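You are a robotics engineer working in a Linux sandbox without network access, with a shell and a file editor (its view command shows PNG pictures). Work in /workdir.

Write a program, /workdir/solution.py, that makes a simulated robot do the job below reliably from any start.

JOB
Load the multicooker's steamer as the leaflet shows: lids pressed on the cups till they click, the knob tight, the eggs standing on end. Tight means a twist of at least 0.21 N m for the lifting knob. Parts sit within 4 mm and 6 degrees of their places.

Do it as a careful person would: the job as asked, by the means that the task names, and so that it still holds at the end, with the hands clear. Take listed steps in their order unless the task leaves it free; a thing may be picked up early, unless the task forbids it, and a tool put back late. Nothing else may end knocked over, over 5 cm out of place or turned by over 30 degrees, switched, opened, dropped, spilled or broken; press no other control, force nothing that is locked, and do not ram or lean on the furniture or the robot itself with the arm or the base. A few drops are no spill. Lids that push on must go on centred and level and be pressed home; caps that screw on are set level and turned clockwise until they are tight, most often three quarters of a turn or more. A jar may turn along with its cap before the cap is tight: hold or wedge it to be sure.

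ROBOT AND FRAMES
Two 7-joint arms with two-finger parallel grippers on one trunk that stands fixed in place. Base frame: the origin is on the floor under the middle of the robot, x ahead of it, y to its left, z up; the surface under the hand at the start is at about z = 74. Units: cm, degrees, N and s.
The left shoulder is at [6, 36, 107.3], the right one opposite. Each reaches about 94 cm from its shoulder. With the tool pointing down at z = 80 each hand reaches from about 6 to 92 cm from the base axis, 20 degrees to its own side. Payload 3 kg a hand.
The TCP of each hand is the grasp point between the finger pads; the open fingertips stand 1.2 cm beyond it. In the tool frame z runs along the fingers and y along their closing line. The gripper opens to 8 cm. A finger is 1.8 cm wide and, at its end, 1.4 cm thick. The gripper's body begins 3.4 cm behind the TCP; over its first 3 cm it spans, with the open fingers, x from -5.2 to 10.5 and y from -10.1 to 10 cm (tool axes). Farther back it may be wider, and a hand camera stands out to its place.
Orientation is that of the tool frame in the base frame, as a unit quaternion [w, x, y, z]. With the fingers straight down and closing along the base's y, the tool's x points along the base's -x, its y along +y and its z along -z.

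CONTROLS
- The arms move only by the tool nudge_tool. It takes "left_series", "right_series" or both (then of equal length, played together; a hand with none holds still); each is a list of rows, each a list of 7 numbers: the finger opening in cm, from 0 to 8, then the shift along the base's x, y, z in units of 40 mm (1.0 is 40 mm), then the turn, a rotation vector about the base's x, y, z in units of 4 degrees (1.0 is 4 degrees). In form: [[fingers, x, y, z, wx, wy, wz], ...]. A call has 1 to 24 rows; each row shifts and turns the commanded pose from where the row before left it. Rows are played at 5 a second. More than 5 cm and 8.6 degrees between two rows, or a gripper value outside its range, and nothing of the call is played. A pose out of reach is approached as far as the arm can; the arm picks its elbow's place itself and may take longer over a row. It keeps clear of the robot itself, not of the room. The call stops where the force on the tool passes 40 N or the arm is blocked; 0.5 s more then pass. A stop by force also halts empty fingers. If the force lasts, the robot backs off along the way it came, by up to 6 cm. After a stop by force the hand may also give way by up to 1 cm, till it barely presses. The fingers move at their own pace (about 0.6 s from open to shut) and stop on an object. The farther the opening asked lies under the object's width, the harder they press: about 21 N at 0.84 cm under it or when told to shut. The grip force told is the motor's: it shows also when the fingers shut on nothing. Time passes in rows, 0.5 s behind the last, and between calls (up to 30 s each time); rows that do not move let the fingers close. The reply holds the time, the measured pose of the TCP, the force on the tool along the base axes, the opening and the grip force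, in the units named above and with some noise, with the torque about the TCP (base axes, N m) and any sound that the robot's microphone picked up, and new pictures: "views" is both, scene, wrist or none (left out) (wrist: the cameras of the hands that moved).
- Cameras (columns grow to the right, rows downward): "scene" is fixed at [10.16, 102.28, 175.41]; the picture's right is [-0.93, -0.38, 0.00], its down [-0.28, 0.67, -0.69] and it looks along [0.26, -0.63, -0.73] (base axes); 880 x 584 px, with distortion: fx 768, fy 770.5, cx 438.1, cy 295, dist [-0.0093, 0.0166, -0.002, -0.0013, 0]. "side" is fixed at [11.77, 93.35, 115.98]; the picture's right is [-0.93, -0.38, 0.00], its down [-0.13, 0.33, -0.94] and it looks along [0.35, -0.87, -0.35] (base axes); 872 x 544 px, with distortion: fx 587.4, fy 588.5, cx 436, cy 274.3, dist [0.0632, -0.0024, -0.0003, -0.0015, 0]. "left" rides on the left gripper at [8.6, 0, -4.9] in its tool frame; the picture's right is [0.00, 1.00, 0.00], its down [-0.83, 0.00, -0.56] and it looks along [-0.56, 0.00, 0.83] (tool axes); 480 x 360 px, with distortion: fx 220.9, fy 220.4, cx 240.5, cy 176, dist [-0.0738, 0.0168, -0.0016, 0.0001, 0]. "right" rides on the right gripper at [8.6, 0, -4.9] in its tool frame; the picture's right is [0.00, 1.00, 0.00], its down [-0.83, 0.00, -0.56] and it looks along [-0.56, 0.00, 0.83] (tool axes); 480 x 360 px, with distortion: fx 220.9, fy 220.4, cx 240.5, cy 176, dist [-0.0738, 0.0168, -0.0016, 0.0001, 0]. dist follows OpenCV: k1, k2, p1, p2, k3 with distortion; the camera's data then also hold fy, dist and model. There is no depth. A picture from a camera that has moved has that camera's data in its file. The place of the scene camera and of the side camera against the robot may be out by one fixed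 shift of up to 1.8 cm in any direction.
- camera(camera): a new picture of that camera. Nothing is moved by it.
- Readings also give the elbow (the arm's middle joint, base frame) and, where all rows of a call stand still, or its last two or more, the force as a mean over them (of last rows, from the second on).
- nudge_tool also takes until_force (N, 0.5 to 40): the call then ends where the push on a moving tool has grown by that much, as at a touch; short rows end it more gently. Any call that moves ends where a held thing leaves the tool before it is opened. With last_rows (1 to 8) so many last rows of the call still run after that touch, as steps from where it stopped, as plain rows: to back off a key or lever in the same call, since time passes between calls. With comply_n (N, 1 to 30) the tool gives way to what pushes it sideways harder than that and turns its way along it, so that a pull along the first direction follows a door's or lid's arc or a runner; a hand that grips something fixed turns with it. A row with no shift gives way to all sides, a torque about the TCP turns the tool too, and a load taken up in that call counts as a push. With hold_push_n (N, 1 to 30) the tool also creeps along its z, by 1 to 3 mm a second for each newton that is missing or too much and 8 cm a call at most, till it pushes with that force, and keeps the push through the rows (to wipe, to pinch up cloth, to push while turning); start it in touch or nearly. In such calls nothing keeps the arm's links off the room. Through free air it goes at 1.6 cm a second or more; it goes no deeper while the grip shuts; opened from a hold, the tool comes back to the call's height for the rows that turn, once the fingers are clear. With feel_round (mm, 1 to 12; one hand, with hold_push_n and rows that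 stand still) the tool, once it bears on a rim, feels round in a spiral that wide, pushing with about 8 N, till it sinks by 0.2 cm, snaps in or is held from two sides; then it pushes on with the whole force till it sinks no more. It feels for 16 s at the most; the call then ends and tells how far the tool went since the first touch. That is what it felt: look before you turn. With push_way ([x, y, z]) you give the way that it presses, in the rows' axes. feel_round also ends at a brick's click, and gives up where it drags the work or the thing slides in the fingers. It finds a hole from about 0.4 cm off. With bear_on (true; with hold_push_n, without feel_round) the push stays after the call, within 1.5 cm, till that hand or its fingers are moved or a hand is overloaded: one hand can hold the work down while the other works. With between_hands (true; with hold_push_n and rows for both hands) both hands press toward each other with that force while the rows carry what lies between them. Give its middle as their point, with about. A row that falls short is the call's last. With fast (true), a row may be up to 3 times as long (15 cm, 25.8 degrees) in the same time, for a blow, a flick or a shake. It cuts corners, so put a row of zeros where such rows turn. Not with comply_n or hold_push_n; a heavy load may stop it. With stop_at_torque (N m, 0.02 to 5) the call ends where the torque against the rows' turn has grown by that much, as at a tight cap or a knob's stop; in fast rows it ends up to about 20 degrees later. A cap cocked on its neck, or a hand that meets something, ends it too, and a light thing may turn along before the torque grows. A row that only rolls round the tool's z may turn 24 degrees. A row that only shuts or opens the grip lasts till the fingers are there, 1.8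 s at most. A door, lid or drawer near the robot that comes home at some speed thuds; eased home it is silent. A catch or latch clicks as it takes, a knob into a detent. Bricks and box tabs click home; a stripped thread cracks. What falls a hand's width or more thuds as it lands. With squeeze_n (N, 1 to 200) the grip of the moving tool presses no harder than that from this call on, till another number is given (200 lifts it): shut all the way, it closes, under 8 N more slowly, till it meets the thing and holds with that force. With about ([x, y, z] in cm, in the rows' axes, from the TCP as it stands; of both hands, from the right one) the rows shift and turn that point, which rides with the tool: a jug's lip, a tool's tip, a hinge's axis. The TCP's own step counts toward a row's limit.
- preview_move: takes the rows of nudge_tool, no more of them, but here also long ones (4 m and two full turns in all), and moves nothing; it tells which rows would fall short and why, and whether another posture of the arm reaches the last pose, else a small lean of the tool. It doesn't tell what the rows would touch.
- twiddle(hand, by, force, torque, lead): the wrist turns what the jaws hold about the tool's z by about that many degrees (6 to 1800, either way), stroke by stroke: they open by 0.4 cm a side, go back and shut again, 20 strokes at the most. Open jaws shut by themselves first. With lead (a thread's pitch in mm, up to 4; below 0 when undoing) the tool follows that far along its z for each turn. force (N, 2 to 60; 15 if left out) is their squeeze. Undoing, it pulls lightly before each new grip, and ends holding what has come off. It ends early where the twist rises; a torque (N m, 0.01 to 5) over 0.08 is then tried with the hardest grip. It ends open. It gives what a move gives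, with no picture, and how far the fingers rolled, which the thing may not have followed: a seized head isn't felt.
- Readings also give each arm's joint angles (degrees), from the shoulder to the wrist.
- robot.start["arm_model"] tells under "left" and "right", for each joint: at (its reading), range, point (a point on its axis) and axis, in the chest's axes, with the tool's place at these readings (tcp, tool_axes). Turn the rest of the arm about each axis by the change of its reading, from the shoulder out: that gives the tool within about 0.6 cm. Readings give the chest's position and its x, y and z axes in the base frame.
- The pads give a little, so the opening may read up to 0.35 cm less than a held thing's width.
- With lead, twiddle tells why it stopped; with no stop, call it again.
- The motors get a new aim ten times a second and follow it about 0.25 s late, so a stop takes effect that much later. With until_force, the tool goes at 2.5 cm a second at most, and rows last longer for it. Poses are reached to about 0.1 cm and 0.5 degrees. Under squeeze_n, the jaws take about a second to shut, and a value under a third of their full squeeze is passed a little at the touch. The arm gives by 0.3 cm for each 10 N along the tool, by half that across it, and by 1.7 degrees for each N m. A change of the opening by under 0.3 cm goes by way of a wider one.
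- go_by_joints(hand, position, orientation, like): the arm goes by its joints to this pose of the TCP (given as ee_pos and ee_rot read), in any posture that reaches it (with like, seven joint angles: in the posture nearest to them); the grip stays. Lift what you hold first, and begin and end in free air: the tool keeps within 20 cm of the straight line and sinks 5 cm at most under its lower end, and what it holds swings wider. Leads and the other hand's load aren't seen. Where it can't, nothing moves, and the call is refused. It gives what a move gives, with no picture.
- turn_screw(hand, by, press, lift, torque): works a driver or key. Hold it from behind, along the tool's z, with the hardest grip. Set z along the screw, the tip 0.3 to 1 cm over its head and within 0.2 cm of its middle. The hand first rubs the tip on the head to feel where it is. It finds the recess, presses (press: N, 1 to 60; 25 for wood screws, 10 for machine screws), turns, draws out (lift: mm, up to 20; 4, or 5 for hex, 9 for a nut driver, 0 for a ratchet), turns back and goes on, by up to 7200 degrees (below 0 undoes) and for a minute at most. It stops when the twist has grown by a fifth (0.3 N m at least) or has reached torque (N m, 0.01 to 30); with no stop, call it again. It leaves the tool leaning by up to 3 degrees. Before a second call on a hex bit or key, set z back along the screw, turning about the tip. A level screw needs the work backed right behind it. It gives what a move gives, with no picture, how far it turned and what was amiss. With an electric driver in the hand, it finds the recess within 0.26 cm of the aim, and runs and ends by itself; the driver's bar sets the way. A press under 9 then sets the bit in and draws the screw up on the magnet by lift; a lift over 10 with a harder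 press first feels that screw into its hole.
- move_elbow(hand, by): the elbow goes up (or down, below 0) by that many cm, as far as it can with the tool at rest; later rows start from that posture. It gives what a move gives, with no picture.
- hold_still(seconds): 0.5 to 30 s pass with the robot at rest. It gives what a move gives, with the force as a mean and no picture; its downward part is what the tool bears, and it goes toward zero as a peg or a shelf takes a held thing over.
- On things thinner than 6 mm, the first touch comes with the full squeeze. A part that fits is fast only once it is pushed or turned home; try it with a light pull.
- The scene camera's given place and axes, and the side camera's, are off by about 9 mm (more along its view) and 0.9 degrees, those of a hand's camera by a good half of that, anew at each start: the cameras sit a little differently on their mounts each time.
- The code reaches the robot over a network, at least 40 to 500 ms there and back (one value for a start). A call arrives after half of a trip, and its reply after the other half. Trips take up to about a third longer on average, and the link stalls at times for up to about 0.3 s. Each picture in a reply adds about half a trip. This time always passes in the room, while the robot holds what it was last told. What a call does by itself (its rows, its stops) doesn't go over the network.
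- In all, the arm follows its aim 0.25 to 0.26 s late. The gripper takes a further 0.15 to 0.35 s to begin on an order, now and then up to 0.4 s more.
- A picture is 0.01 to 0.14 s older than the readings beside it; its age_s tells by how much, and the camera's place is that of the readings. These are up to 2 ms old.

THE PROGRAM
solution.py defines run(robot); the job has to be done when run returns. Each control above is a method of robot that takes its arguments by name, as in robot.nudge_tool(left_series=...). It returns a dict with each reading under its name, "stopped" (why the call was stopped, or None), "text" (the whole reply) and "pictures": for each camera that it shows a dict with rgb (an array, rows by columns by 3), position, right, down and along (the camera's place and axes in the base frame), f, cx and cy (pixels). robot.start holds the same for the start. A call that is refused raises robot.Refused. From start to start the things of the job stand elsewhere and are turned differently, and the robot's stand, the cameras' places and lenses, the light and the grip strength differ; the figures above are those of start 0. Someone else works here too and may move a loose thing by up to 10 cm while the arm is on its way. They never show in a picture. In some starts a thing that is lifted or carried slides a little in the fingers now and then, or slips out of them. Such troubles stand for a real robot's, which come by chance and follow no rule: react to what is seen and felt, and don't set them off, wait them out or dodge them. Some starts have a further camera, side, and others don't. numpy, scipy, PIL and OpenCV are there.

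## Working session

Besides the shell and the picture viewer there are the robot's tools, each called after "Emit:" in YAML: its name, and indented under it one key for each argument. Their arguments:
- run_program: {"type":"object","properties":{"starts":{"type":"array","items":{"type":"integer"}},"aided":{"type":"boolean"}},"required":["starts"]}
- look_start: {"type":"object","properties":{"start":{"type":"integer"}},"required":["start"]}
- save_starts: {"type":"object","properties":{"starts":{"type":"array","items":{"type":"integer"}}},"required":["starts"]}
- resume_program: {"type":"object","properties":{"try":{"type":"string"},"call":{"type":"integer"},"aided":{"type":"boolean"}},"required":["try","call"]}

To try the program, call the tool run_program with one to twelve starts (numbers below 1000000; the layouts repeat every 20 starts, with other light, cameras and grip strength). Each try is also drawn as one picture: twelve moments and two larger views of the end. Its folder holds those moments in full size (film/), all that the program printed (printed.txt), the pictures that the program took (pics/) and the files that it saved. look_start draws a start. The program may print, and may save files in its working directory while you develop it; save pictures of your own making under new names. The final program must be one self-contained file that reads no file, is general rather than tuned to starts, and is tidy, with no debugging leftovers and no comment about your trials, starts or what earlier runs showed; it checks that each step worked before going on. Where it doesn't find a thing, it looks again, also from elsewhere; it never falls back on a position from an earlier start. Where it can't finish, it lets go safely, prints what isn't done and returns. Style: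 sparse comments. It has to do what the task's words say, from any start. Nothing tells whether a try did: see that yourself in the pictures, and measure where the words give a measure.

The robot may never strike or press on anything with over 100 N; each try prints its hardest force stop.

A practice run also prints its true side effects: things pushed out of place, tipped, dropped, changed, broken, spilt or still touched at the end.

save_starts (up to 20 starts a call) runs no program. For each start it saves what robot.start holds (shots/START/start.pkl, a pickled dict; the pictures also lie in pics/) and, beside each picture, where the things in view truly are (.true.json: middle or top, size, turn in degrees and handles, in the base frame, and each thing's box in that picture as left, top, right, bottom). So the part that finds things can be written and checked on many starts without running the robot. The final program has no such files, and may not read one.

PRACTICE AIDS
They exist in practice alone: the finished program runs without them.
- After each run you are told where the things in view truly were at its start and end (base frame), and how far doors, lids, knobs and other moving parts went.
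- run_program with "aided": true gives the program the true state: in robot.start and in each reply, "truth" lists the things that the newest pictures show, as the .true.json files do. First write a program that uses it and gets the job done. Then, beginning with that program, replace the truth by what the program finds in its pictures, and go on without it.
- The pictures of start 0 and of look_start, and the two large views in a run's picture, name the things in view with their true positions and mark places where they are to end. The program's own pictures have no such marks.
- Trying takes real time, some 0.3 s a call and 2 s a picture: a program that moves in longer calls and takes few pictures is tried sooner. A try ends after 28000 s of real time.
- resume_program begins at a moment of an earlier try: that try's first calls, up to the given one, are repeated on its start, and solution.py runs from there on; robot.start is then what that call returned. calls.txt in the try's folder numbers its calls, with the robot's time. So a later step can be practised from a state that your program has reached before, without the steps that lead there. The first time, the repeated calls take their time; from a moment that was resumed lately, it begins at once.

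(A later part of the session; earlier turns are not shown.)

```bash
cd /workdir && sed -n 1,360p src/d_job.py
```

```text
# ---------------------------------------------------------------- the job

# height: of the TCP over the foot; ledge: what the fingertips must stay over; opening: on the way down.
Grip = namedtuple('Grip', 'height ledge width opening squeeze')
GRIPS = {
    'cup': Grip(3.7, 0, 5.3, 7.4, 15),
    'lid': Grip(2.2, .8, 1.62, 4., 200),
    'sleeve': Grip(6.2, 0, 2.45, 4.8, 200),
    'rack': Grip(1.85, .4, 2.8, 5., 200),
    'knob': Grip(3.7, 0, 3.1, 5.2, 200),
    'egg': Grip(3.4, 0, 4.35, 6., 10),
}
COUNTS = {'rack': 1, 'cup': 4, 'lid': 4, 'egg': 6, 'sleeve': 1, 'knob': 1}
# How far over its place a part first meets the steamer.
ENTRY = {'cup': 1.2, 'lid': .5, 'sleeve': 9.8, 'rack': 3., 'knob': 1., 'egg': 1.45}
TRAY_FLOOR = .67
TABLE = np.array([57., 3, 0]), np.array([42, 67])
SURVEYS = [
    [((40, 44, 0, 20), (40, -14, 0, 20)), ((40, 14, 0, 20), (40, -44, 0, 20)),
     ((60, 14, 0, 8), (60, -42, 0, 8)), ((60, 42, 0, 8), (60, -14, 0, 8))],
    [((66, 30, 0, 0), (64, -28, 0, 0)), ((50, 56, 20, 15), (52, -2, 20, 15)),
     ((34, 56, 20, 28), (32, -4, 20, 28)), ((32, 28, -20, 30), (32, -28, -20, 30)),
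     ((50, 0, -20, 15), (46, -56, -20, 15))],
]
Plan = namedtuple('Plan', 'cost hand thing grasp goal release')


def lying_attitudes(kind):
    tilts = {'egg': [80], 'sleeve': [90], 'cup': [90], 'knob': [90, 72]}.get(kind, [])
    yaws = {'egg': range(0, 360, 30), 'sleeve': range(0, 180, 12)}.get(kind, range(0, 360, 12))
    return [spin(yaw) @ turn([0, tilt, 0]) for tilt in tilts for yaw in yaws]


def resting(kind, R, level):
    thing = Thing(kind, [0, 0, 0], R)
    lowest = thing.middle[2] - norm(R[2] * EGG_RADII) if kind == 'egg' else thing.skin()[:, 2].min()
    return raised(thing, level - lowest)


def overlap(a, b):
    apart = a.middle - b.middle
    return norm(apart[:2]) < .75 * (a.radius + b.radius) and abs(apart[2]) < .4 * (a.height + b.height)


class Job:
    def __init__(self, robot):
        self.robot = robot
        self.hands = [Hand(robot, side) for side in ('left', 'right')]
        self.table = 74.
        self.base = self.tray = self.leaflet = None
        self.loose, self.vacated, self.tight = [], [], False

    # ------------------------------------------------------------ room to move

    def things(self):
        return self.loose + (self.base.parts() if self.base else [])

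    def obstacles(self, without=()):
        found = [thing.columns() for thing in self.things() if thing not in without] + [[[0, 0, 1, 0]]]
        if self.tray:
            p = self.tray.world(grid(np.linspace(-8.7, 8.7, 7), np.linspace(-5.3, 5.3, 5), [2]))
            found.append(np.insert(p, 2, 2.3, axis=1))
        if self.leaflet:
            p = grid(np.arange(0, 18, 2), np.linspace(-21, 21, 22), [0])
            p[:, 2] = np.minimum(1.73 * (p[:, 0] + 1.5), 28)
            found.append(np.insert(self.leaflet.world(p), 2, 1.6, axis=1))
        return np.vstack([np.insert(np.array(columns, float), 4, k, axis=1) for k, columns in enumerate(found)])

    def crowding(self, at, body, obstacles):
        points = at.world(body)
        gaps = clearances(points, obstacles)
        if gaps.min() < .1 or points[:, 2].min() < self.table + .2:
            return np.inf
        return float((.3 * np.maximum(2.5 - gaps, 0) ** 2 / (gaps + .1)).sum())

    def way(self, hand, end, opening):
        """Up, across at a height that clears everything, and down."""
        start, body, obstacles = hand.at, gripper(max(hand.gap, opening), hand.held), self.obstacles()
        distance, level = norm((end.p - start.p)[:2]), 0
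        count = 3 + int(distance / 1.5 + abs(hand.heading(end) - hand.heading(start)) / 8)
        for at in hand.between(start, end, np.linspace(0, 1, count)):
            points = at.world(body)
            aside, above = offsets_to(points, columns_near(points, obstacles))
            room = above[aside < 2].min(initial=points[:, 2].min() - self.table - 5 * (distance > 6))
            level = max(level, at.p[2] + 2.5 - room)
        return raised(start, max(level - start.p[2], 0)), raised(end, max(level - end.p[2], 0)), end

    def park(self, hand):
        bay = pose(hand.shoulder + [26, 22 * hand.sign, -3], tool(40 * hand.sign))
        if norm(hand.at.p - bay.p) > 5:
            hand.move(*self.way(hand, bay, hand.opening))

    def other(self, hand):
        return self.hands[hand is self.hands[0]]

    def travel(self, hand, end, opening=0.):
        self.park(self.other(hand))
        over, *rest = self.way(hand, end, opening)
        if opening != hand.opening and not hand.held:
            hand.move(over)
            hand.opening = opening
        hand.move(over, *rest)
        if norm(hand.at.p - end.p) > 2:
            raise Mishap('the %s arm fell short' % hand.side)

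    # ------------------------------------------------------------ looking

    def viewpoint(self, hand, target, distance, yaw, pitch, aside):
        """The free pose nearest to the one asked from which the hand's camera sees target."""
        body, obstacles, options = gripper(8, hand.held), self.obstacles(), []
        for more_yaw, more_pitch, farther in grid(np.arange(-60, 61, 20), [0, -10, 10, 20, -20, -35, 35], [0, 3, 7, 14]):
            R = tool(bearing(target - hand.shoulder) + yaw + more_yaw, pitch + more_pitch)
            at = pose(target - R @ (CAMERA_AXES @ [aside, 0, distance + farther] + CAMERA_AT), R)
            if -36 < pitch + more_pitch < 46:
                options.append((abs(more_yaw) / 40 + abs(more_pitch) / 15 + farther / 4 + hand.strain(at) / 2, at))
        for cost, at in sorted(options, key=lambda option: option[0]):
            points = at.world(body)
            if cost < np.inf and points[:, 2].min() > self.table + 9 and clearances(points, obstacles).min() > 2:
                return cost, at
        return np.inf, None

    def look_at(self, target, distance, yaw=0, pitch=10, aside=0, hand=None):
        hand = hand or next((h for h in self.hands if h.held and h.held.kind != 'rack'), None)
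        hands = [hand] if hand else [h for h in self.hands if not h.held]
        options = [(*self.viewpoint(h, target, distance, yaw, pitch, aside), h) for h in hands]
        _, at, hand = min(options, key=lambda option: option[0] + norm(option[2].at.p - target) / 20)
        if at is None:
            return []
        self.travel(hand, at, 8.)
        return [hand.look()]

    def look_round(self, thing):
        return [view for yaw in (45, -45) for view in self.look_at(thing.middle, 15, yaw, -20)]

    def survey(self, stations):
        views = []
        for hand in self.hands:
            hand.opening = 8.
            hand.move(raised(hand.at, max(self.table + 30 - hand.at.p[2], 0)))
        for station in stations:
            series = {}
            for hand, (x, y, yaw, pitch) in zip(self.hands, station):
                series[hand.side + '_series'] = hand.rows(hand.eased(hand.at, pose([x, y, self.table + 32], tool(yaw, pitch))))
            count = max(map(len, series.values())) + 2
            series = {name: rows + [[8.] + [0.] * 6] * (count - len(rows)) for name, rows in series.items()}
            for k in range(0, count, 24):
                reply = self.robot.nudge_tool(**{name: rows[k:k + 24] for name, rows in series.items()},
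                                              views='wrist' if k + 24 >= count else 'none')
            for hand in self.hands:
                hand.read(reply)
                views.append(View(reply, hand.side, hand.mount, hand.wood))
        return views

    def renewed(self, views):
        return [View(v.reply, v.side, h.mount, h.wood) for v in views for h in self.hands if h.side == v.side]

    def neighbours(self, thing):
        """What may hide a part of the thing."""
        near = [t for t in self.things() if t is not thing and norm(t.middle - thing.middle) < thing.radius + t.radius + 8]
        if thing.kind == 'base':
            return [t for t in near if t in self.loose]
        in_tray = thing.kind == 'egg' and thing.tilt < 45 and abs(thing.p[2] - self.table - TRAY_FLOOR) < .3
        return near + [Thing('cell', [*thing.p[:2], self.table])] * int(in_tray)

    def steady(self, thing):
        """Whether it stands upright on the table or in the tray."""
        levels = self.table + np.array([0, TRAY_FLOOR] if thing.kind == 'egg' else [0])
        return thing.tilt < .01 and np.abs(levels - thing.p[2]).min() < .01

    def refine(self, thing, views, others=None, slack=.5):
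        others = self.neighbours(thing) if others is None else others
        yaw = 4 * slack if thing.kind in SYMMETRY else 0
        reaches = (6, 4, 2.5, 1.5, 1.5) if min(view.pixel(thing.middle) for view in views) < .09 else (3, 2, 1.5, 1.5)
        if self.steady(thing):
            return fit(thing, views, [slack, slack, 0, 0, 0, yaw], others, reaches=reaches)
        return fit(thing, views, [slack] * 3 + [20 * slack] * 2 + [yaw], others, thing.R, reaches + (1.5, 1.5))

    def locate(self, kind, views, centre, span, count=1, fallen=False, without=None):
        """Things of a kind that the views show and that aren't known yet, the best seen first."""
        known = [t for t in self.things() if t is not without]
        levels = [0, TRAY_FLOOR] if kind == 'egg' else [0]
        templates = [resting(kind, np.eye(3), self.table + level) for level in levels]
        if fallen:
            levels = {0} | {round(t.world(UP * SOLIDS[t.kind][0][2])[2] - self.table, 1) for t in known
                            if t.kind in SYMMETRY and norm((t.p - centre)[:2]) < 20}
            templates += [resting(kind, R, self.table + level) for R in [np.eye(3)] + lying_attitudes(kind)
                          for level in levels if level or R[2, 2] < 1]
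        found = []
        for template in templates:
            for thing in scan(template, views, centre, span, count + 4 if self.steady(template) else 2):
                if kind in SYMMETRY:
                    thing = best_of([thing.moved(0, UP * yaw) for yaw in range(0, SYMMETRY[kind], 4)], views)
                if not any(overlap(thing, t) and (t.kind == kind or t.radius < 5 or self.steady(thing)) for t in known):
                    found.append(self.refine(thing, views, [t for t in self.neighbours(thing) if t is not without]))
        chosen = []
        for thing in sorted(found, key=lambda t: -t.score - .04 * self.steady(t)):
            if self.shows(thing, views) and not any(overlap(thing, other) for other in chosen):
                chosen.append(thing)
        return chosen[:count]

    def shows(self, thing, views):
        colour = tint(thing.kind, views, thing.swatch()[None])[0]
        return thing.score > .42 and colour > .3 or thing.score > .6 and colour > .05

    def missing(self, kind):
        return COUNTS[kind] - sum(t.kind == kind for t in self.loose + self.base.load)

    def take_stock(self, views, kinds):
        for fallen in (False, True):
            for kind in kinds:
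                if self.missing(kind) > 0:
                    self.loose += self.locate(kind, views, *TABLE, self.missing(kind), fallen)

    def explore(self):
        views = []
        for stations in SURVEYS:
            views += self.survey(stations)
            area = grid(np.arange(30, 70), np.arange(-35, 45), [self.table])
            for hand in self.hands:
                hand.wood = np.median(np.vstack([sample(v.colour, v.project(area))[sample(v.clear, v.project(area)) > .99]
                                                 for v in views if v.side == hand.side]), 0)
            views = self.renewed(views)
            self.leaflet, self.tray = find_leaflet(views, self.table), find_tray(views, self.table)
            bases = [base for hand in self.hands
                     for base in self.locate('base', [v for v in views if v.side == hand.side], *TABLE)]
            if bases:
                break
        else:
            raise Mishap('the steamer base was not found')
        self.base = max(bases, key=lambda base: base.score)
        self.calibrate()
        views = self.renewed(views)
        self.leaflet, self.tray = find_leaflet(views, self.table), find_tray(views, self.table)
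        self.take_stock(views, COUNTS)
        if any(self.missing(kind) for kind in COUNTS):
            self.take_stock(views + self.survey(SURVEYS[1]), COUNTS)

    def review(self):
        """Goes over the table again, as things may have been moved."""
        views = self.survey(SURVEYS[0])
        self.loose = [seen for seen in (self.refine(thing, views) for thing in self.loose) if self.shows(seen, views)]
        self.take_stock(views, COUNTS)

    def calibrate(self):
        """Finds each camera's mounting error, the table's height and the way the hexagonal post is turned."""
        first = min(self.hands, key=lambda hand: norm(hand.shoulder - self.base.p))
        for hand in sorted(self.hands, key=lambda hand: hand is not first):
            for _ in range(3):
                views = [view for station in ((22, -50, 0, 7), (24, 0, -10, 0), (22, 50, 0, -7), (21, 20, 32, 0))
                         for view in self.look_at(self.base.p, *station, hand=hand)]
                mount, base, good = calibrate(views, self.base, 1 if hand is first else .01)
                if not good:
                    mount, base, good = calibrate(views, self.base, 1)
                if good:
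                    break
                self.find_base()
            else:
                raise Mishap('the %s camera could not be calibrated' % hand.side)
            hand.mount, self.base, self.table = mount, base, base.p[2]
            if hand is first:
                overhead = self.renewed(views[-1:]) + self.look_at(base.world(UP * 10), 12, -20, 32, hand=hand)
                self.base = max((base, base.moved(0, UP * 90)), key=lambda b: hexagon_agreement(b, overhead))

    def find_base(self):
        for yaw in (0, 50, -50):
            views = self.look_at(self.base.p, 34, yaw, 20)
            others = [hand.load() for hand in self.hands if hand.held]
            turned = [self.base.moved(0, UP * angle) for angle in (0, -15, 15, -30, 30)] if views else []
            found = [fit(best_of([t.moved(0, UP * angle) for angle in range(-8, 9, 4)], views, others), views,
                         [.5, .5, 0, 0, 0, 3], others) for base in turned for t in scan(base, views, base.p, 14, 2)]
            if found and max(base.score for base in found) > .42:
                self.base = max(found, key=lambda base: base.score)
                return
        raise Mishap('the steamer base was not found again')

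    def follow_base(self, view, others):
        """Updates the steamer's pose; tells whether the view shows it about where it was."""
        base = fit(self.base, [view], [.3, .3, 0, 0, 0, 1], others, reaches=(6, 4, 2.5, 1.5, 1.5))
        if base.score < .35:
            return False
        if norm(base.p - self.base.p) > .05 or angle_between(base, self.base) > 1.2:
            self.base = base
        return True

    def search(self, kind, near):
        """Looks for a part that is not where it was, first close by, then over the whole table."""
        views = []
        for distance, yaw, pitch in ((24, 0, 20), (26, 50, 5), (36, -50, 15)):
            views += self.look_at(np.r_[near[:2], self.table + 2], distance, yaw, pitch)
            if len(views) > 1:
                found = self.locate(kind, views, near, distance - 10, fallen=True)
                found += [self.examine(self.base.carrying(place), views) for place in self.places() if place.kind == kind]
                found = [thing for thing in found if self.shows(thing, views)]
                if found:
                    return self.loose.append(max(found, key=lambda thing: thing.score))
        for stations in SURVEYS:
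            views += self.survey(stations)
            self.take_stock(views, [kind])
            if not self.missing(kind):
                return

    def replace(self, thing, seen):
        self.loose[self.loose.index(thing)] = seen
        return seen

    def spot(self, thing, views):
        """The thing where the views show it now, even if it was moved."""
        seen = self.refine(thing, views)
        if not (self.shows(seen, views) or seen.score > .3 and norm(seen.middle - thing.middle) < .3):
            found = self.locate(thing.kind, views[-1:], thing.middle, 12, without=thing)
            if not found:
                self.loose.remove(thing)
                self.search(thing.kind, thing.middle)
                raise Mishap('the %s was not where it had been' % thing.kind)
            seen = found[0]
        return self.replace(thing, seen)

    # ------------------------------------------------------------ planning

    def grasp_on(self, thing, yaw, pitch):
        grip, R = GRIPS[thing.kind], thing.R @ tool(yaw, pitch)
        tips = grid([-.9, .9], [0], [1.25]) @ R.T
        at = pose(thing.world(UP * max(grip.height, grip.ledge + .15 - (tips @ thing.R[:, 2]).min())), R)
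        floor = thing.middle[2] - thing.radius if thing.tilt > 45 else self.table
        return raised(at, max(floor + .35 - at.p[2] - tips[:, 2].min(), 0))

    def release_pose(self, held, goal, angle):
        """The tool's pose that has the held thing at goal, turned by angle about its axis."""
        R = goal.R @ spin(angle) @ held.R.T
        at = pose(goal.p - R @ held.p, R)
        if held.kind == 'sleeve' and goal.p[2] > self.table + 1:
            return raised(at, max(self.table + 11.9 - 3.4 / max(-R[2, 2], .85) - at.p[2], 0))
        return at

    def easiest(self, hand, poses, opening, obstacles):
        """The cost of the easiest of the poses, and that pose."""
        body, best = gripper(opening), (np.inf, None)
        strains = [max(hand.strain(at), hand.strain(raised(at, 11))) for at in poses]
        for k in np.argsort(strains):
            if strains[k] < best[0]:
                best = min(best, (strains[k] + self.crowding(poses[k], body, obstacles), poses[k]), key=lambda b: b[0])
        return best

    def best_release(self, hand, held, goal, obstacles):
        angles = np.arange(0, 360, 60) if held.kind == 'rack' else np.arange(0, 360, 10) - yaw_of(held.R.T)
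        poses = [self.release_pose(held, goal, angle) for angle in angles]
        return self.easiest(hand, poses, GRIPS[held.kind].width + .8, obstacles)

    def plans(self, thing, goal, without=None):
        """Ways to take a thing to goal, the easiest first."""
        kind, obstacles, found = thing.kind, self.obstacles([thing, without]), []
        if kind == 'knob' and goal.p[2] > self.table + 1:
            pitches = [0]
        elif thing.tilt > 20:
            pitches = [0] + [sign * pitch for pitch in range(10, 56, 5) for sign in (1, -1)]
        else:
            pitches = [0, 8, -8, 15, -15] + ([] if kind == 'rack' else [22, -22, 30, -30])
        # The rack's hub has twelve flats, and turns in the fingers unless it is held by two of them.
        shape = thing if kind == 'rack' else Thing(kind, thing.p, spin(bearing(thing.R[:, 2])) @ turn([0, thing.tilt, 0]))
```

```bash
cd /workdir && sed -n 360,700p src/d_job.py
```

```text
        shape = thing if kind == 'rack' else Thing(kind, thing.p, spin(bearing(thing.R[:, 2])) @ turn([0, thing.tilt, 0]))
        groups = [range(15, 360, 60), range(45, 360, 60)] if kind == 'rack' else [range(0, 360, 10)]
        for pitch in pitches:
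            lean = abs(pitch) / 12 + (pitch / 25) ** 2
            if found and found[0].cost < lean - 1:
                break
            for yaws, hand in product(groups, self.hands):
                grasps = [self.grasp_on(shape, yaw, pitch) for yaw in yaws]
                grasps = [at for at in grasps if at.R[2, 2] < -.5 and abs(at.R[2, 1]) < (.13 if thing.tilt > 45 else .45)]
                cost, grasp = self.easiest(hand, grasps, GRIPS[kind].opening, obstacles)
                if grasp:
                    more, release = self.best_release(hand, grasp.relative(shape), goal, obstacles)
                    if release:
                        found.append(Plan(cost + more + lean, hand, thing, grasp, goal, release))
            found.sort(key=lambda plan: plan.cost)
        return found

    def free_places(self, thing):
        """Places where a thing can be stood for a moment: those that parts came from."""
        obstacles, found = self.obstacles([thing]), []
        for old in self.vacated:
            if old.kind == thing.kind and old.p[2] > self.table + .3:
                if not any(overlap(old, other) for other in self.loose):
                    found.append(old)
            elif old.p[2] < self.table + .3:
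                place = Thing(thing.kind, old.p)
                if clearances(place.skin(), obstacles).min() > 2:
                    found.append(place)
        return found

    def route(self, things, goal):
        """The first leg of the easiest way to get one of the things to goal, by way of a free place if need be."""
        plans = sorted((plan for thing in things for plan in self.plans(thing, goal)), key=lambda plan: plan.cost)
        if not plans or plans[0].cost > 14:
            for thing in things:
                for place in self.free_places(thing):
                    onward = self.plans(place, goal, thing)
                    if onward and (norm(place.p - thing.p) > 2 or not self.steady(thing)):
                        extra = onward[0].cost + (4 if place.p[2] > self.table + .3 or thing.kind != 'egg' else 12)
                        plans += [plan._replace(cost=plan.cost + extra) for plan in self.plans(thing, place)[:3]]
        for plan in sorted(plans, key=lambda plan: plan.cost)[:20]:
            self.park(self.other(plan.hand))
            if plan.hand.reaches(raised(plan.grasp, 8), plan.grasp, raised(plan.grasp, 12), raised(plan.release, 8), plan.release):
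                return plan
        raise Mishap('no way was found to move the %s' % goal.kind)

    # ------------------------------------------------------------ handling

    def pick(self, plan):
        """Grips the thing; declines if it is too far from where the plan has it."""
        hand, thing, grip = plan.hand, plan.thing, GRIPS[plan.thing.kind]
        views = [] if self.steady(thing) else self.look_round(thing)
        self.travel(hand, raised(plan.grasp, 12 if thing.kind == 'rack' else 7), grip.opening)
        views.append(hand.look())
        thing = self.spot(thing, views)
        twist = angle_between(thing, plan.thing) if thing.kind == 'rack' else 0
        if norm(thing.middle - plan.thing.middle) > .6 or norm(thing.R[:, 2] - plan.thing.R[:, 2]) > .1 or twist > 5:
            return False

        def grasp():
            Q = turn(np.degrees(np.cross(plan.thing.R[:, 2], thing.R[:, 2])))
            Q = thing.R @ plan.thing.R.T if thing.kind == 'rack' else Q
            return pose(thing.middle + Q @ (plan.grasp.p - plan.thing.middle), Q @ plan.grasp.R)

        hand.settle(raised(grasp(), thing.height - grip.height + 2.2 if self.steady(thing) else 4), .2)
        if hand.lower(grasp(), 5, .4) > .5:
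            raise Mishap('the fingers met something over the %s' % thing.kind)
        views.append(hand.look())
        seen = self.refine(thing, views[-1:] if self.steady(thing) else views, slack=.2)
        if agreement(seen, views[-1:]) < .2:
            raise Mishap('the %s is not between the fingers' % thing.kind)
        thing = self.replace(thing, self.refine(seen, views, slack=.2))
        hand.settle(grasp(), .08 if thing.kind == 'egg' else .15)
        if thing.kind == 'knob' and overlap(thing, Thing('knob', self.base.world(UP * 10.4))):
            hand.twiddle(-1080, 3)
        hand.set_fingers(0., grip.squeeze)
        if abs(hand.gap - grip.width) > .4:
            hand.set_fingers(grip.opening)
            raise Mishap('the %s was not gripped' % thing.kind)
        self.loose.remove(thing)
        hand.held = hand.at.relative(thing)
        hand.held.p[1] -= hand.held.world(UP * grip.height)[1]
        if self.steady(thing) and not any(norm(old.p - thing.p) < 2 for old in self.vacated):
            self.vacated.append(thing)
        return True

    def check_grip(self, hand, view):
        """Measures how the thing lies in the fingers, in case it has slid."""
        thing, axes = view.tool.carrying(hand.held), view.tool.R
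        twist = 1.5 if thing.kind == 'rack' else 0
        seen = fit(thing, [view], [.05, .02, .1, .2, .5, twist], frame=axes)
        if seen.score < .5:
            pivot, options = thing.middle - view.tool.p, []
            pitches = [0] if thing.kind == 'egg' else range(-15, 16, 3)
            for across, down, pitch in grid([0, -.2, .2], np.arange(-.2, 1.5, .1), pitches):
                rotation = axes[:, 1] * pitch
                options.append(thing.moved(turn(rotation) @ pivot - pivot + axes[:, 0] * across - UP * down, rotation))
            slid = fit(best_of(options, [view]), [view], [.1, .02, .1, .2, 1.5, twist], frame=axes)
            if slid.score > max(seen.score + .12, .35):
                seen = slid
        hand.held = view.tool.relative(seen)

    def carry(self, hand, goal, entry):
        """Takes the held thing to just over goal() and returns the tool's pose for setting it down."""
        def aligned(release):
            now = release.carrying(hand.held)
            angle = yaw_of(goal().R.T @ now.R)
            return self.release_pose(hand.held, goal(), angle - wrap(angle, 60) * (now.kind == 'rack'))

        for _ in range(3):
            _, release = self.best_release(hand, hand.held, goal(), self.obstacles())
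            if not release:
                break
            self.travel(hand, self.hovering(hand, release, goal(), entry + 3.5))
            view = hand.look()
            self.check_grip(hand, view)
            if hand.held.kind != 'rack' and norm((goal().p - self.base.p)[:2]) < 9:
                if not self.follow_base(view, [hand.load()] + self.loose):
                    self.find_base()
                    continue
            at = aligned(release)
            if angle_between(at, release) < 5 and norm((at.p - release.p)[:2]) < 1:
                hand.settle(self.hovering(hand, at, goal(), entry + .5), .12)
                return at
        raise Mishap('the %s could not be brought over its place' % hand.held.kind)

    @staticmethod
    def hovering(hand, at, goal, height):
        return raised(at, goal.p[2] + height - at.carrying(hand.held).p[2])

    def seat(self, hand, at):
        """Lets the held thing find its seat; tells whether it rests at the right height."""
        hand.lower(raised(at, -.6), 2.5, .15, 2.6)
        hand.nestle(at.p[2] - .5)
        if hand.at.p[2] > at.p[2] + .5 and hand.held.kind != 'egg':
            hand.feel_round()
        return abs(hand.at.p[2] - at.p[2]) < .5

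    def press_lid(self, hand, at):
        hand.sounds = ''
        hand.lower(at, 4, .1, .7)
        for force in (12, 20, 28):
            if 'snap' not in hand.sounds:
                hand.creep(raised(at, -1), force, .1)
        return abs(hand.at.p[2] - at.p[2]) < (.5 if 'snap' in hand.sounds else .12)

    def slide_on(self, hand, at):
        """Lowers the sleeve or the rack over the stud and down the post."""
        over = raised(at, self.table + 10.5 - at.carrying(hand.held).p[2])
        if hand.lower(over, 4, .25) > .4:
            return False
        hand.settle(over, .08)
        end = raised(at, -.5 * (hand.held.kind == 'rack'))
        hand.lower(end, 5, .25, .7)
        if hand.at.p[2] > over.p[2] - .8:
            hand.feel_round()
        if hand.at.p[2] > at.p[2] + .3:
            hand.lower(pose([*hand.at.p[:2], end.p[2]], hand.at.R), 8, .15, .7)
        return abs(hand.at.p[2] - at.p[2]) < .3

    def screw_on(self, hand, at):
        """Tells whether the knob was screwed on; it is let go unless it never met the thread."""
        if not .2 < hand.lower(at, 3, .1, .9) < .9:
            return False
        hand.held = None
        for _ in range(3):
            hand.twiddle(1080, 4, torque=.26)
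            hand.set_fingers(0.)
            if abs(hand.gap - GRIPS['knob'].width) > .4:
                break
            steps = [pose(hand.at.p, spin(-angle) @ hand.at.R) for angle in np.arange(1, 13)]
            hand.follow(steps, stop_at_torque=.26)
            hand.rest(3)
            self.tight = hand.reply[hand.side + '_moment'][2] > .23
            if self.tight:
                break
        return True

    def let_go(self, hand, kind):
        hand.held = None
        hand.set_fingers(GRIPS[kind].width + .8, GRIPS[kind].squeeze)
        hand.move(raised(hand.at, 12 if kind == 'rack' else 8))

    def set_down(self, hand, place):
        at = self.carry(hand, lambda: place, 1.5)
        if not self.seat(hand, at):
            raise Mishap('the %s could not be set down' % place.kind)
        self.let_go(hand, place.kind)
        self.loose.append(Thing(place.kind, place.p, place.R))

    def examine(self, goal, views):
        """The part at or just over its place, as the views show it."""
        others = [t for t in self.things() if not (t.kind == goal.kind and overlap(t, goal))]
        guess = best_of([raised(goal, height) for height in np.arange(0, 1.3, .2)], views, others)
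        if goal.kind == 'egg' and len(views) > 1:
            return fit(guess, views, [.2, .2, .2, 10, 10, 0], others, reaches=(4, 3, 2, 1.5, 1.5))
        return fit(guess, views, [.2, .2, .1, 2, 2, 3 * (goal.kind == 'rack')], others, reaches=(6, 4, 2.5, 1.5, 1.5))

    @staticmethod
    def seated(seen, goal):
        return seen.score > .3 and norm(seen.middle - goal.middle) < .35 and seen.tilt < 4.5

    def confirm(self, hand, place):
        """Looks at a part that was let go. It counts as loaded only if it sits right."""
        views = [hand.look()]
        if not self.follow_base(views[0], [self.base.carrying(place)] + self.loose) and place.kind != 'rack':
            self.find_base()
        goal = self.base.carrying(place)
        seen = self.examine(goal, views)
        if place.kind == 'egg' or not self.seated(seen, goal):
            views += self.look_round(goal)
            seen = self.examine(goal, views)
        if not self.seated(seen, goal):
            if self.shows(seen, views):
                self.loose.append(seen)
            else:
                self.search(place.kind, goal.p)
            raise Mishap('the %s does not sit right' % place.kind)
        p = np.r_[seen.p[:2], goal.p[2]] if place.kind == 'cup' else goal.p
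        R = spin(yaw_of(seen.R)) if place.kind == 'rack' else goal.R
        self.base.load.append(self.base.relative(Thing(place.kind, p, R)))
        return seen

    def deliver(self, hand, place):
        kind = place.kind
        at = self.carry(hand, lambda: self.base.carrying(place), ENTRY[kind])
        insert = {'lid': self.press_lid, 'sleeve': self.slide_on, 'rack': self.slide_on, 'knob': self.screw_on}
        if not insert.get(kind, self.seat)(hand, at):
            hand.move(raised(hand.at, at.p[2] + ENTRY[kind] + 2 - hand.at.p[2]))
            if kind == 'rack':
                self.find_base()
            raise Mishap('the %s did not go into its place' % kind)
        self.let_go(hand, kind)
        self.confirm(hand, place)

    # ------------------------------------------------------------ the order of things

    def places(self):
        """The parts' places on the base, in the leaflet's order, as far as they are known by now."""
        cups, racks = ([t for t in self.base.load if t.kind == kind] for kind in ('cup', 'rack'))
        places = [Thing('cup', seat) for seat in sorted(SEATS, key=lambda seat: -self.base.world(seat)[0])]
        places += [Thing('lid', cup.p + UP * 3.7) for cup in cups]
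        places += [Thing('sleeve', UP * 1.6), Thing('rack', UP * 8.4), Thing('knob', UP * 10.4)]
        for rack in racks:
            holes = rack.world(HOLES - UP * 1.05)
            far = int(np.linalg.norm(self.base.world(holes) - self.hands[1].shoulder, axis=1).argmax())
            places += [Thing('egg', holes[k], rack.R @ spin(60 * k)) for k in (far + np.array([0, 1, -1, 2, -2, 3])) % 6]
        return [place for place in places if not any(t.kind == place.kind and overlap(t, place) for t in self.base.load)]

    def recover(self):
        """Gets empty hands clear after a mishap and looks for what they dropped."""
        for hand in self.hands:
            if not hand.held and hand.at.p[2] < self.table + 16:
                hand.set_fingers(hand.opening or min(hand.gap + .8, 8.))
                hand.move(raised(hand.at, 7))
            if hand.dropped:
                thing, hand.dropped = hand.dropped, None
                self.search(thing.kind, thing.middle)

    def attempt(self, place):
        hand = next((hand for hand in self.hands if hand.held), None)
        if not hand:
            things = [thing for thing in self.loose if thing.kind == place.kind]
            if not things:
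                return self.search(place.kind, self.base.p)
            goal = self.base.carrying(place)
            for thing in things:
                if self.seated(thing, goal) and place.kind not in ('lid', 'knob'):
                    self.loose.remove(thing)
                    return self.base.load.append(self.base.relative(thing) if place.kind == 'rack' else place)
            plan = self.route(things, goal)
            if not self.pick(plan):
                return
            hand = plan.hand
            if plan.goal is not goal:
                return self.set_down(hand, plan.goal)
        self.deliver(hand, place)

    def install(self, place):
        count, failures, shaken = len(self.base.load), 0, False
        for _ in range(14):
            try:
                if shaken:
                    self.recover()
                    if failures % 3 == 0 and not any(hand.held for hand in self.hands):
                        self.review()
                    shaken = False
                self.attempt(place)
            except Mishap as mishap:
                print('Trying again: %s.' % mishap)
                failures, shaken = failures + 1, True
            if len(self.base.load) > count:
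                return
        raise Mishap('the %s could not be put in its place' % place.kind)

    def work(self):
        self.explore()
        while self.places():
            self.install(self.places()[0])

    def finish(self):
        """Puts down whatever is still held, takes the hands away and tells what is not done."""
        for hand in self.hands:
            try:
                if hand.held:
                    self.abandon(hand)
                self.park(hand)
            except Mishap as mishap:
                print('Could not tidy up: %s.' % mishap)
        left = {kind: COUNTS[kind] - sum(t.kind == kind for t in (self.base.load if self.base else [])) for kind in COUNTS}
        undone = ['%d %s(s) not in place' % (count, kind) for kind, count in left.items() if count]
        undone += ['knob not tight'] * (not self.tight)
        print('Not done: %s.' % ', '.join(undone) if undone else 'The steamer is loaded.')

    def abandon(self, hand):
        for place in self.free_places(hand.load()):
            if self.best_release(hand, hand.held, place, self.obstacles())[1]:
                return self.set_down(hand, place)
        hand.lower(raised(hand.at, self.table - hand.load().p[2] - .5), 3, .3)
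        self.let_go(hand, hand.held.kind)


def run(robot):
    job = Job(robot)
    try:
        job.work()
    except Mishap as mishap:
        print('Giving up: %s.' % mishap)
    job.finish()
```

```bash
cd /workdir && cat dev/trace.py dev/logger.py dev/tr.sh dev/c.py dev/full.py; ls runs/019_start0; nproc
```

```text
import time as _time, copy as _copy
np.set_printoptions(precision=2, suppress=True, linewidth=170)
_out = open('trace.txt', 'w')
def _say(*a):
    print(*a, file=_out, flush=True)
def _v(p): return '[' + ' '.join('%.2f' % a for a in p) + ']'
def _s(x):
    if isinstance(x, Plan): return 'Plan(%.1f %s %s grasp%s release%s)' % (x.cost, x.hand.side, x.thing.kind, _s(x.grasp), _s(x.release))
    if isinstance(x, Thing):
        if x.kind == 'tool': return '<%.0f %.0f %.0f y%.0f p%.0f>' % (*x.p, wrap(yaw_of(x.R)), np.degrees(np.arcsin(np.clip(x.R[2, 0], -1, 1))))
        return '%s%s%s%s%s' % (x.kind, _v(x.p), ' t%.1f' % x.tilt if x.tilt > .05 else '', ' y%.1f' % wrap(yaw_of(x.R)) if x.kind in SYMMETRY else '', ' s%.2f' % x.score if x.score else '')
    if isinstance(x, Hand): return x.side
    if isinstance(x, View): return 'v'
    if isinstance(x, (list, tuple)): return '[' + ', '.join(_s(a) for a in x) + ']'
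    if isinstance(x, float): return '%.2f' % x
    return str(x) if not callable(x) else 'f'
_depth = [0]
_R = [None]
_states = {}
_n = lambda: len(_R[0].log) - 1
def _wrap(cls, name, post=None, pre=None):
    f = getattr(cls, name)
    def g(self, *a, **k):
        t0 = _time.process_time(); _TAG[0] = name; d = _depth[0]
        if pre: _say(' ' * d + '%d %s %s' % (_n(), name, pre(self, a)))
        _depth[0] += 1
        try:
            r = f(self, *a, **k)
        except Exception as e:
            if not getattr(e, 'told', 0): _say(' ' * d + '%d %s RAISED %r' % (_n(), name, e)); e.told = 1
            raise
        finally:
            _depth[0] = d
        t = _time.process_time() - t0
        if post: _say(' ' * d + '%d %s -> %s%s' % (_n(), name, post(self, a, r), ' cpu%.0f' % t if t > 3 else ''))
        return r
    setattr(cls, name, g)
def _truth(thing):
    N = {'base': 'steamer base', 'cup': 'pudding cup', 'sleeve': 'spacer sleeve', 'rack': 'egg rack', 'egg': 'brown egg', 'lid': 'cup lid', 'knob': 'lifting knob'}
    for n, kw, o, tag in _R[0].log[::-1][:6]:
        T = [t for t in o.get('truth') or [] if t['name'] == N[thing.kind] and norm(thing.middle - t['centre']) < 2.5]
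        if T:
            t = min(T, key=lambda t: norm(thing.middle - t['centre']))
            return ' ERR%s T%s%s' % (_v(thing.middle - t['centre']), t['tilt'], ' y%.1f' % wrap(yaw_of(thing.R) - t['yaw'], 60) if thing.kind in SYMMETRY else '')
    return ''
def _keep(s, a):
    H = [{k: v for k, v in vars(h).items() if k not in ('robot', 'reply')} for h in s.hands]
    _states[_n()] = _pickle.dumps(({k: v for k, v in vars(s).items() if k not in ('robot', 'hands')}, H)) if 0 else _plain(({k: v for k, v in vars(s).items() if k not in ('robot', 'hands')}, H))
    _pickle.dump(_states, open('states.pkl', 'wb'))
    return '%s %.0fs' % (a[0].kind, s.hands[0].reply['clock'] if s.hands[0].reply['clock'] > s.hands[1].reply['clock'] else s.hands[1].reply['clock'])
def _plain(x):
    if isinstance(x, Thing): return {'THING': (x.kind, x.p.copy(), x.R.copy(), _plain(x.load), x.score)}
    if isinstance(x, dict): return {k: _plain(v) for k, v in x.items()}
    if isinstance(x, (list, tuple)): return [_plain(v) for v in x]
    return _copy.copy(x)
def _unplain(x):
    if isinstance(x, dict) and 'THING' in x:
        k, p, R, load, score = x['THING']; t = Thing(k, p, R, _unplain(load)); t.score = score; return t
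    if isinstance(x, dict): return {k: _unplain(v) for k, v in x.items()}
    if isinstance(x, list): return [_unplain(v) for v in x]
    return x
def _restore(job, state):
    J, H = _unplain(state); vars(job).update(J)
    for h, d in zip(job.hands, H): vars(h).update(d)
_wrap(Job, 'install', pre=_keep)
for _m in ('search', 'find_base', 'set_down', 'review', 'finish', 'abandon'): _wrap(Job, _m, pre=lambda s, a: _s(a)[1:-1])
_wrap(Job, 'calibrate', lambda s, a, r: 'None %s%s %s %s' % (_s(s.base), _truth(s.base), s.hands[0].mount, s.hands[1].mount))
_wrap(Job, 'locate', lambda s, a, r: '%s x%d %s' % (a[0], len(r), _s(r[-1]) + _truth(r[-1]) if r else ''))
_wrap(Job, 'route', lambda s, a, r: _s(r))
_wrap(Job, 'spot', lambda s, a, r: _s(r) + _truth(r))
_wrap(Job, 'pick', lambda s, a, r: '%s gap %.2f' % (r and _s(a[0].hand.held), a[0].hand.gap))
_wrap(Job, 'check_grip', lambda s, a, r: _s(a[0].held) + _truth(a[0].load()))
_wrap(Job, 'follow_base', lambda s, a, r: '%s s%.2f%s' % (r, s.base.score, _truth(s.base)))
for _m in ('seat', 'press_lid', 'slide_on', 'screw_on'):
    _wrap(Job, _m, lambda s, a, r: '%s off%s %s M%.2f' % (r, _v(a[0].at.p - a[1].p), a[0].sounds[-8:], a[0].reply[a[0].side + '_moment'][2]))
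_wrap(Job, 'examine', lambda s, a, r: '%dv %s off%s%s' % (len(a[1]), _s(r), _v(r.middle - a[0].middle), _truth(r)))
_wrap(Hand, 'feel_round', lambda s, a, r: s.reply['stopped'])
_wrap(Hand, 'twiddle', lambda s, a, r: [(o['stopped'], o.get('fingers rolled')) for n, kw, o, t in _R[0].log[-8:] if n == 'twiddle'])
_oldinit = Job.__init__
def _init(self, robot):
    _R[0] = robot; _oldinit(self, robot)
Job.__init__ = _init


import pickle as _pickle, traceback as _tb
class _Log:
    Refused = None
    def __init__(s, robot):
        s._r = robot; s.log = []; s.start = robot.start; s.Refused = robot.Refused
        s._keep('start', {}, robot.start)
    def _keep(s, name, kw, o):
        o = dict(o); o.pop('arm_model', None)
        o['pictures'] = {k: dict(v, rgb=None, png=cv2.imencode('.png', np.ascontiguousarray(v['rgb']))[1].tobytes()) for k, v in (o.get('pictures') or {}).items()}
        s.log.append((name, kw, o, globals().get('_TAG', [''])[0]))
    def __getattr__(s, name):
        f = getattr(s._r, name)
        def g(**kw):
            o = f(**kw); s._keep(name, kw, o); return o
        return g
_TAG = ['']
_run = run
def run(robot):
    r = _Log(robot)
    try:
        _run(r)
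    except Exception:
        print(_tb.format_exc())
    finally:
        _pickle.dump(r.log, open('log.pkl', 'wb'))
#!/bin/sh
# compact trace: dev/tr.sh run [from-call] [to-call] [exclude-regex]
sed -E 's/ -> / /; s/^ +//; s/0\.([0-9])/.\1/g; s/([1-9])\.([0-9][0-9])/\1.\2/g' /dev/null; sed -E 's/ -> / /; s/^ +//; s/([[ s-])0\./\1./g' /workdir/runs/$1*/trace.txt | awk -v a=${2:-0} -v b=${3:-99999} '$1>=a && $1<=b' | grep -vE "${4:-follow_base True}" | cut -c1-170
exec(open('dev/full.py').read())
L=load(glob.glob('runs/'+sys.argv[1]+'*')[0])
for r in sys.argv[2:]:
    a,b=map(int,r.split('-')); calls(L,a,b+1); print()
import sys,time,re; sys.path.insert(0,'dev')
from lg import *
exec(open('final.py').read())
np.set_printoptions(precision=2, suppress=True, linewidth=170)
_src=open('dev/vt.py').read()
exec(_src[_src.index('KIND='):])
class Fake:
    Refused=KeyError
    def __init__(s,start): s.start=start
    def preview_move(s,**k): return {'text':'ok'}
def setup(run):
    L=load(run); job=Job(Fake(L[0][2]))
    t=open(run+'/trace.txt').read()
    m=re.search(r'calibrate(?:\(\))? -> None.*\[([^\[\]]*)\] \[([^\[\]]*)\]',t)
    if m:
        for h,g in zip(job.hands,m.groups()): h.mount=np.array(g.split(),float)
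    area = grid(np.arange(30, 70), np.arange(-35, 45), [74])
    V=[View(o,h.side,h.mount,h.wood) for n,kw,o,tg in L[1:8] if len(o['pictures'])==2 for h in job.hands]
    for hand in job.hands:
        hand.wood = np.median(np.vstack([sample(v.colour, v.project(area))[sample(v.clear, v.project(area)) > .99] for v in V if v.side == hand.side]), 0)
    def view(k):
        o=L[k][2]; h=[h for h in job.hands if h.side in o['pictures']][0]
        return View(o,h.side,h.mount,h.wood)
    return L,job,view
def calls(L,a,b):
    for k in range(a,min(b,len(L))):
        n,kw,o,tag=L[k]
        side='left' if 'left_series' in kw or kw.get('hand')=='left' else 'right'
        if n=='preview_move': print(k,n,o['text'][:150]); continue
        rows=np.array(kw.get(side+'_series',[[0]*7]))
        w,x,y,z=o[side+'_ee_rot']; R=Rotation.from_quat([x,y,z,w]).as_matrix()
        print(k,'%.0fs'%o['clock'],n[:5],side[0],len(rows),'g%.1f'%rows[-1,0],rows[:,1:4].sum(0)*4,{a:b for a,b in kw.items() if 'series' not in a and a!='hand'},'->',np.array(o[side+'_ee_pos']),'y%.1f'%wrap(yaw_of(R)),'gap',o[side+'_finger_gap'],'F',np.array(o.get(side+'_mean force',o[side+'_force'])),(o['stopped'] or '')[:60],o.get('heard') or '')
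calls.txt
film
film.png
log.pkl
pics
printed.txt
solution.py
states.pkl
trace.txt
2
```

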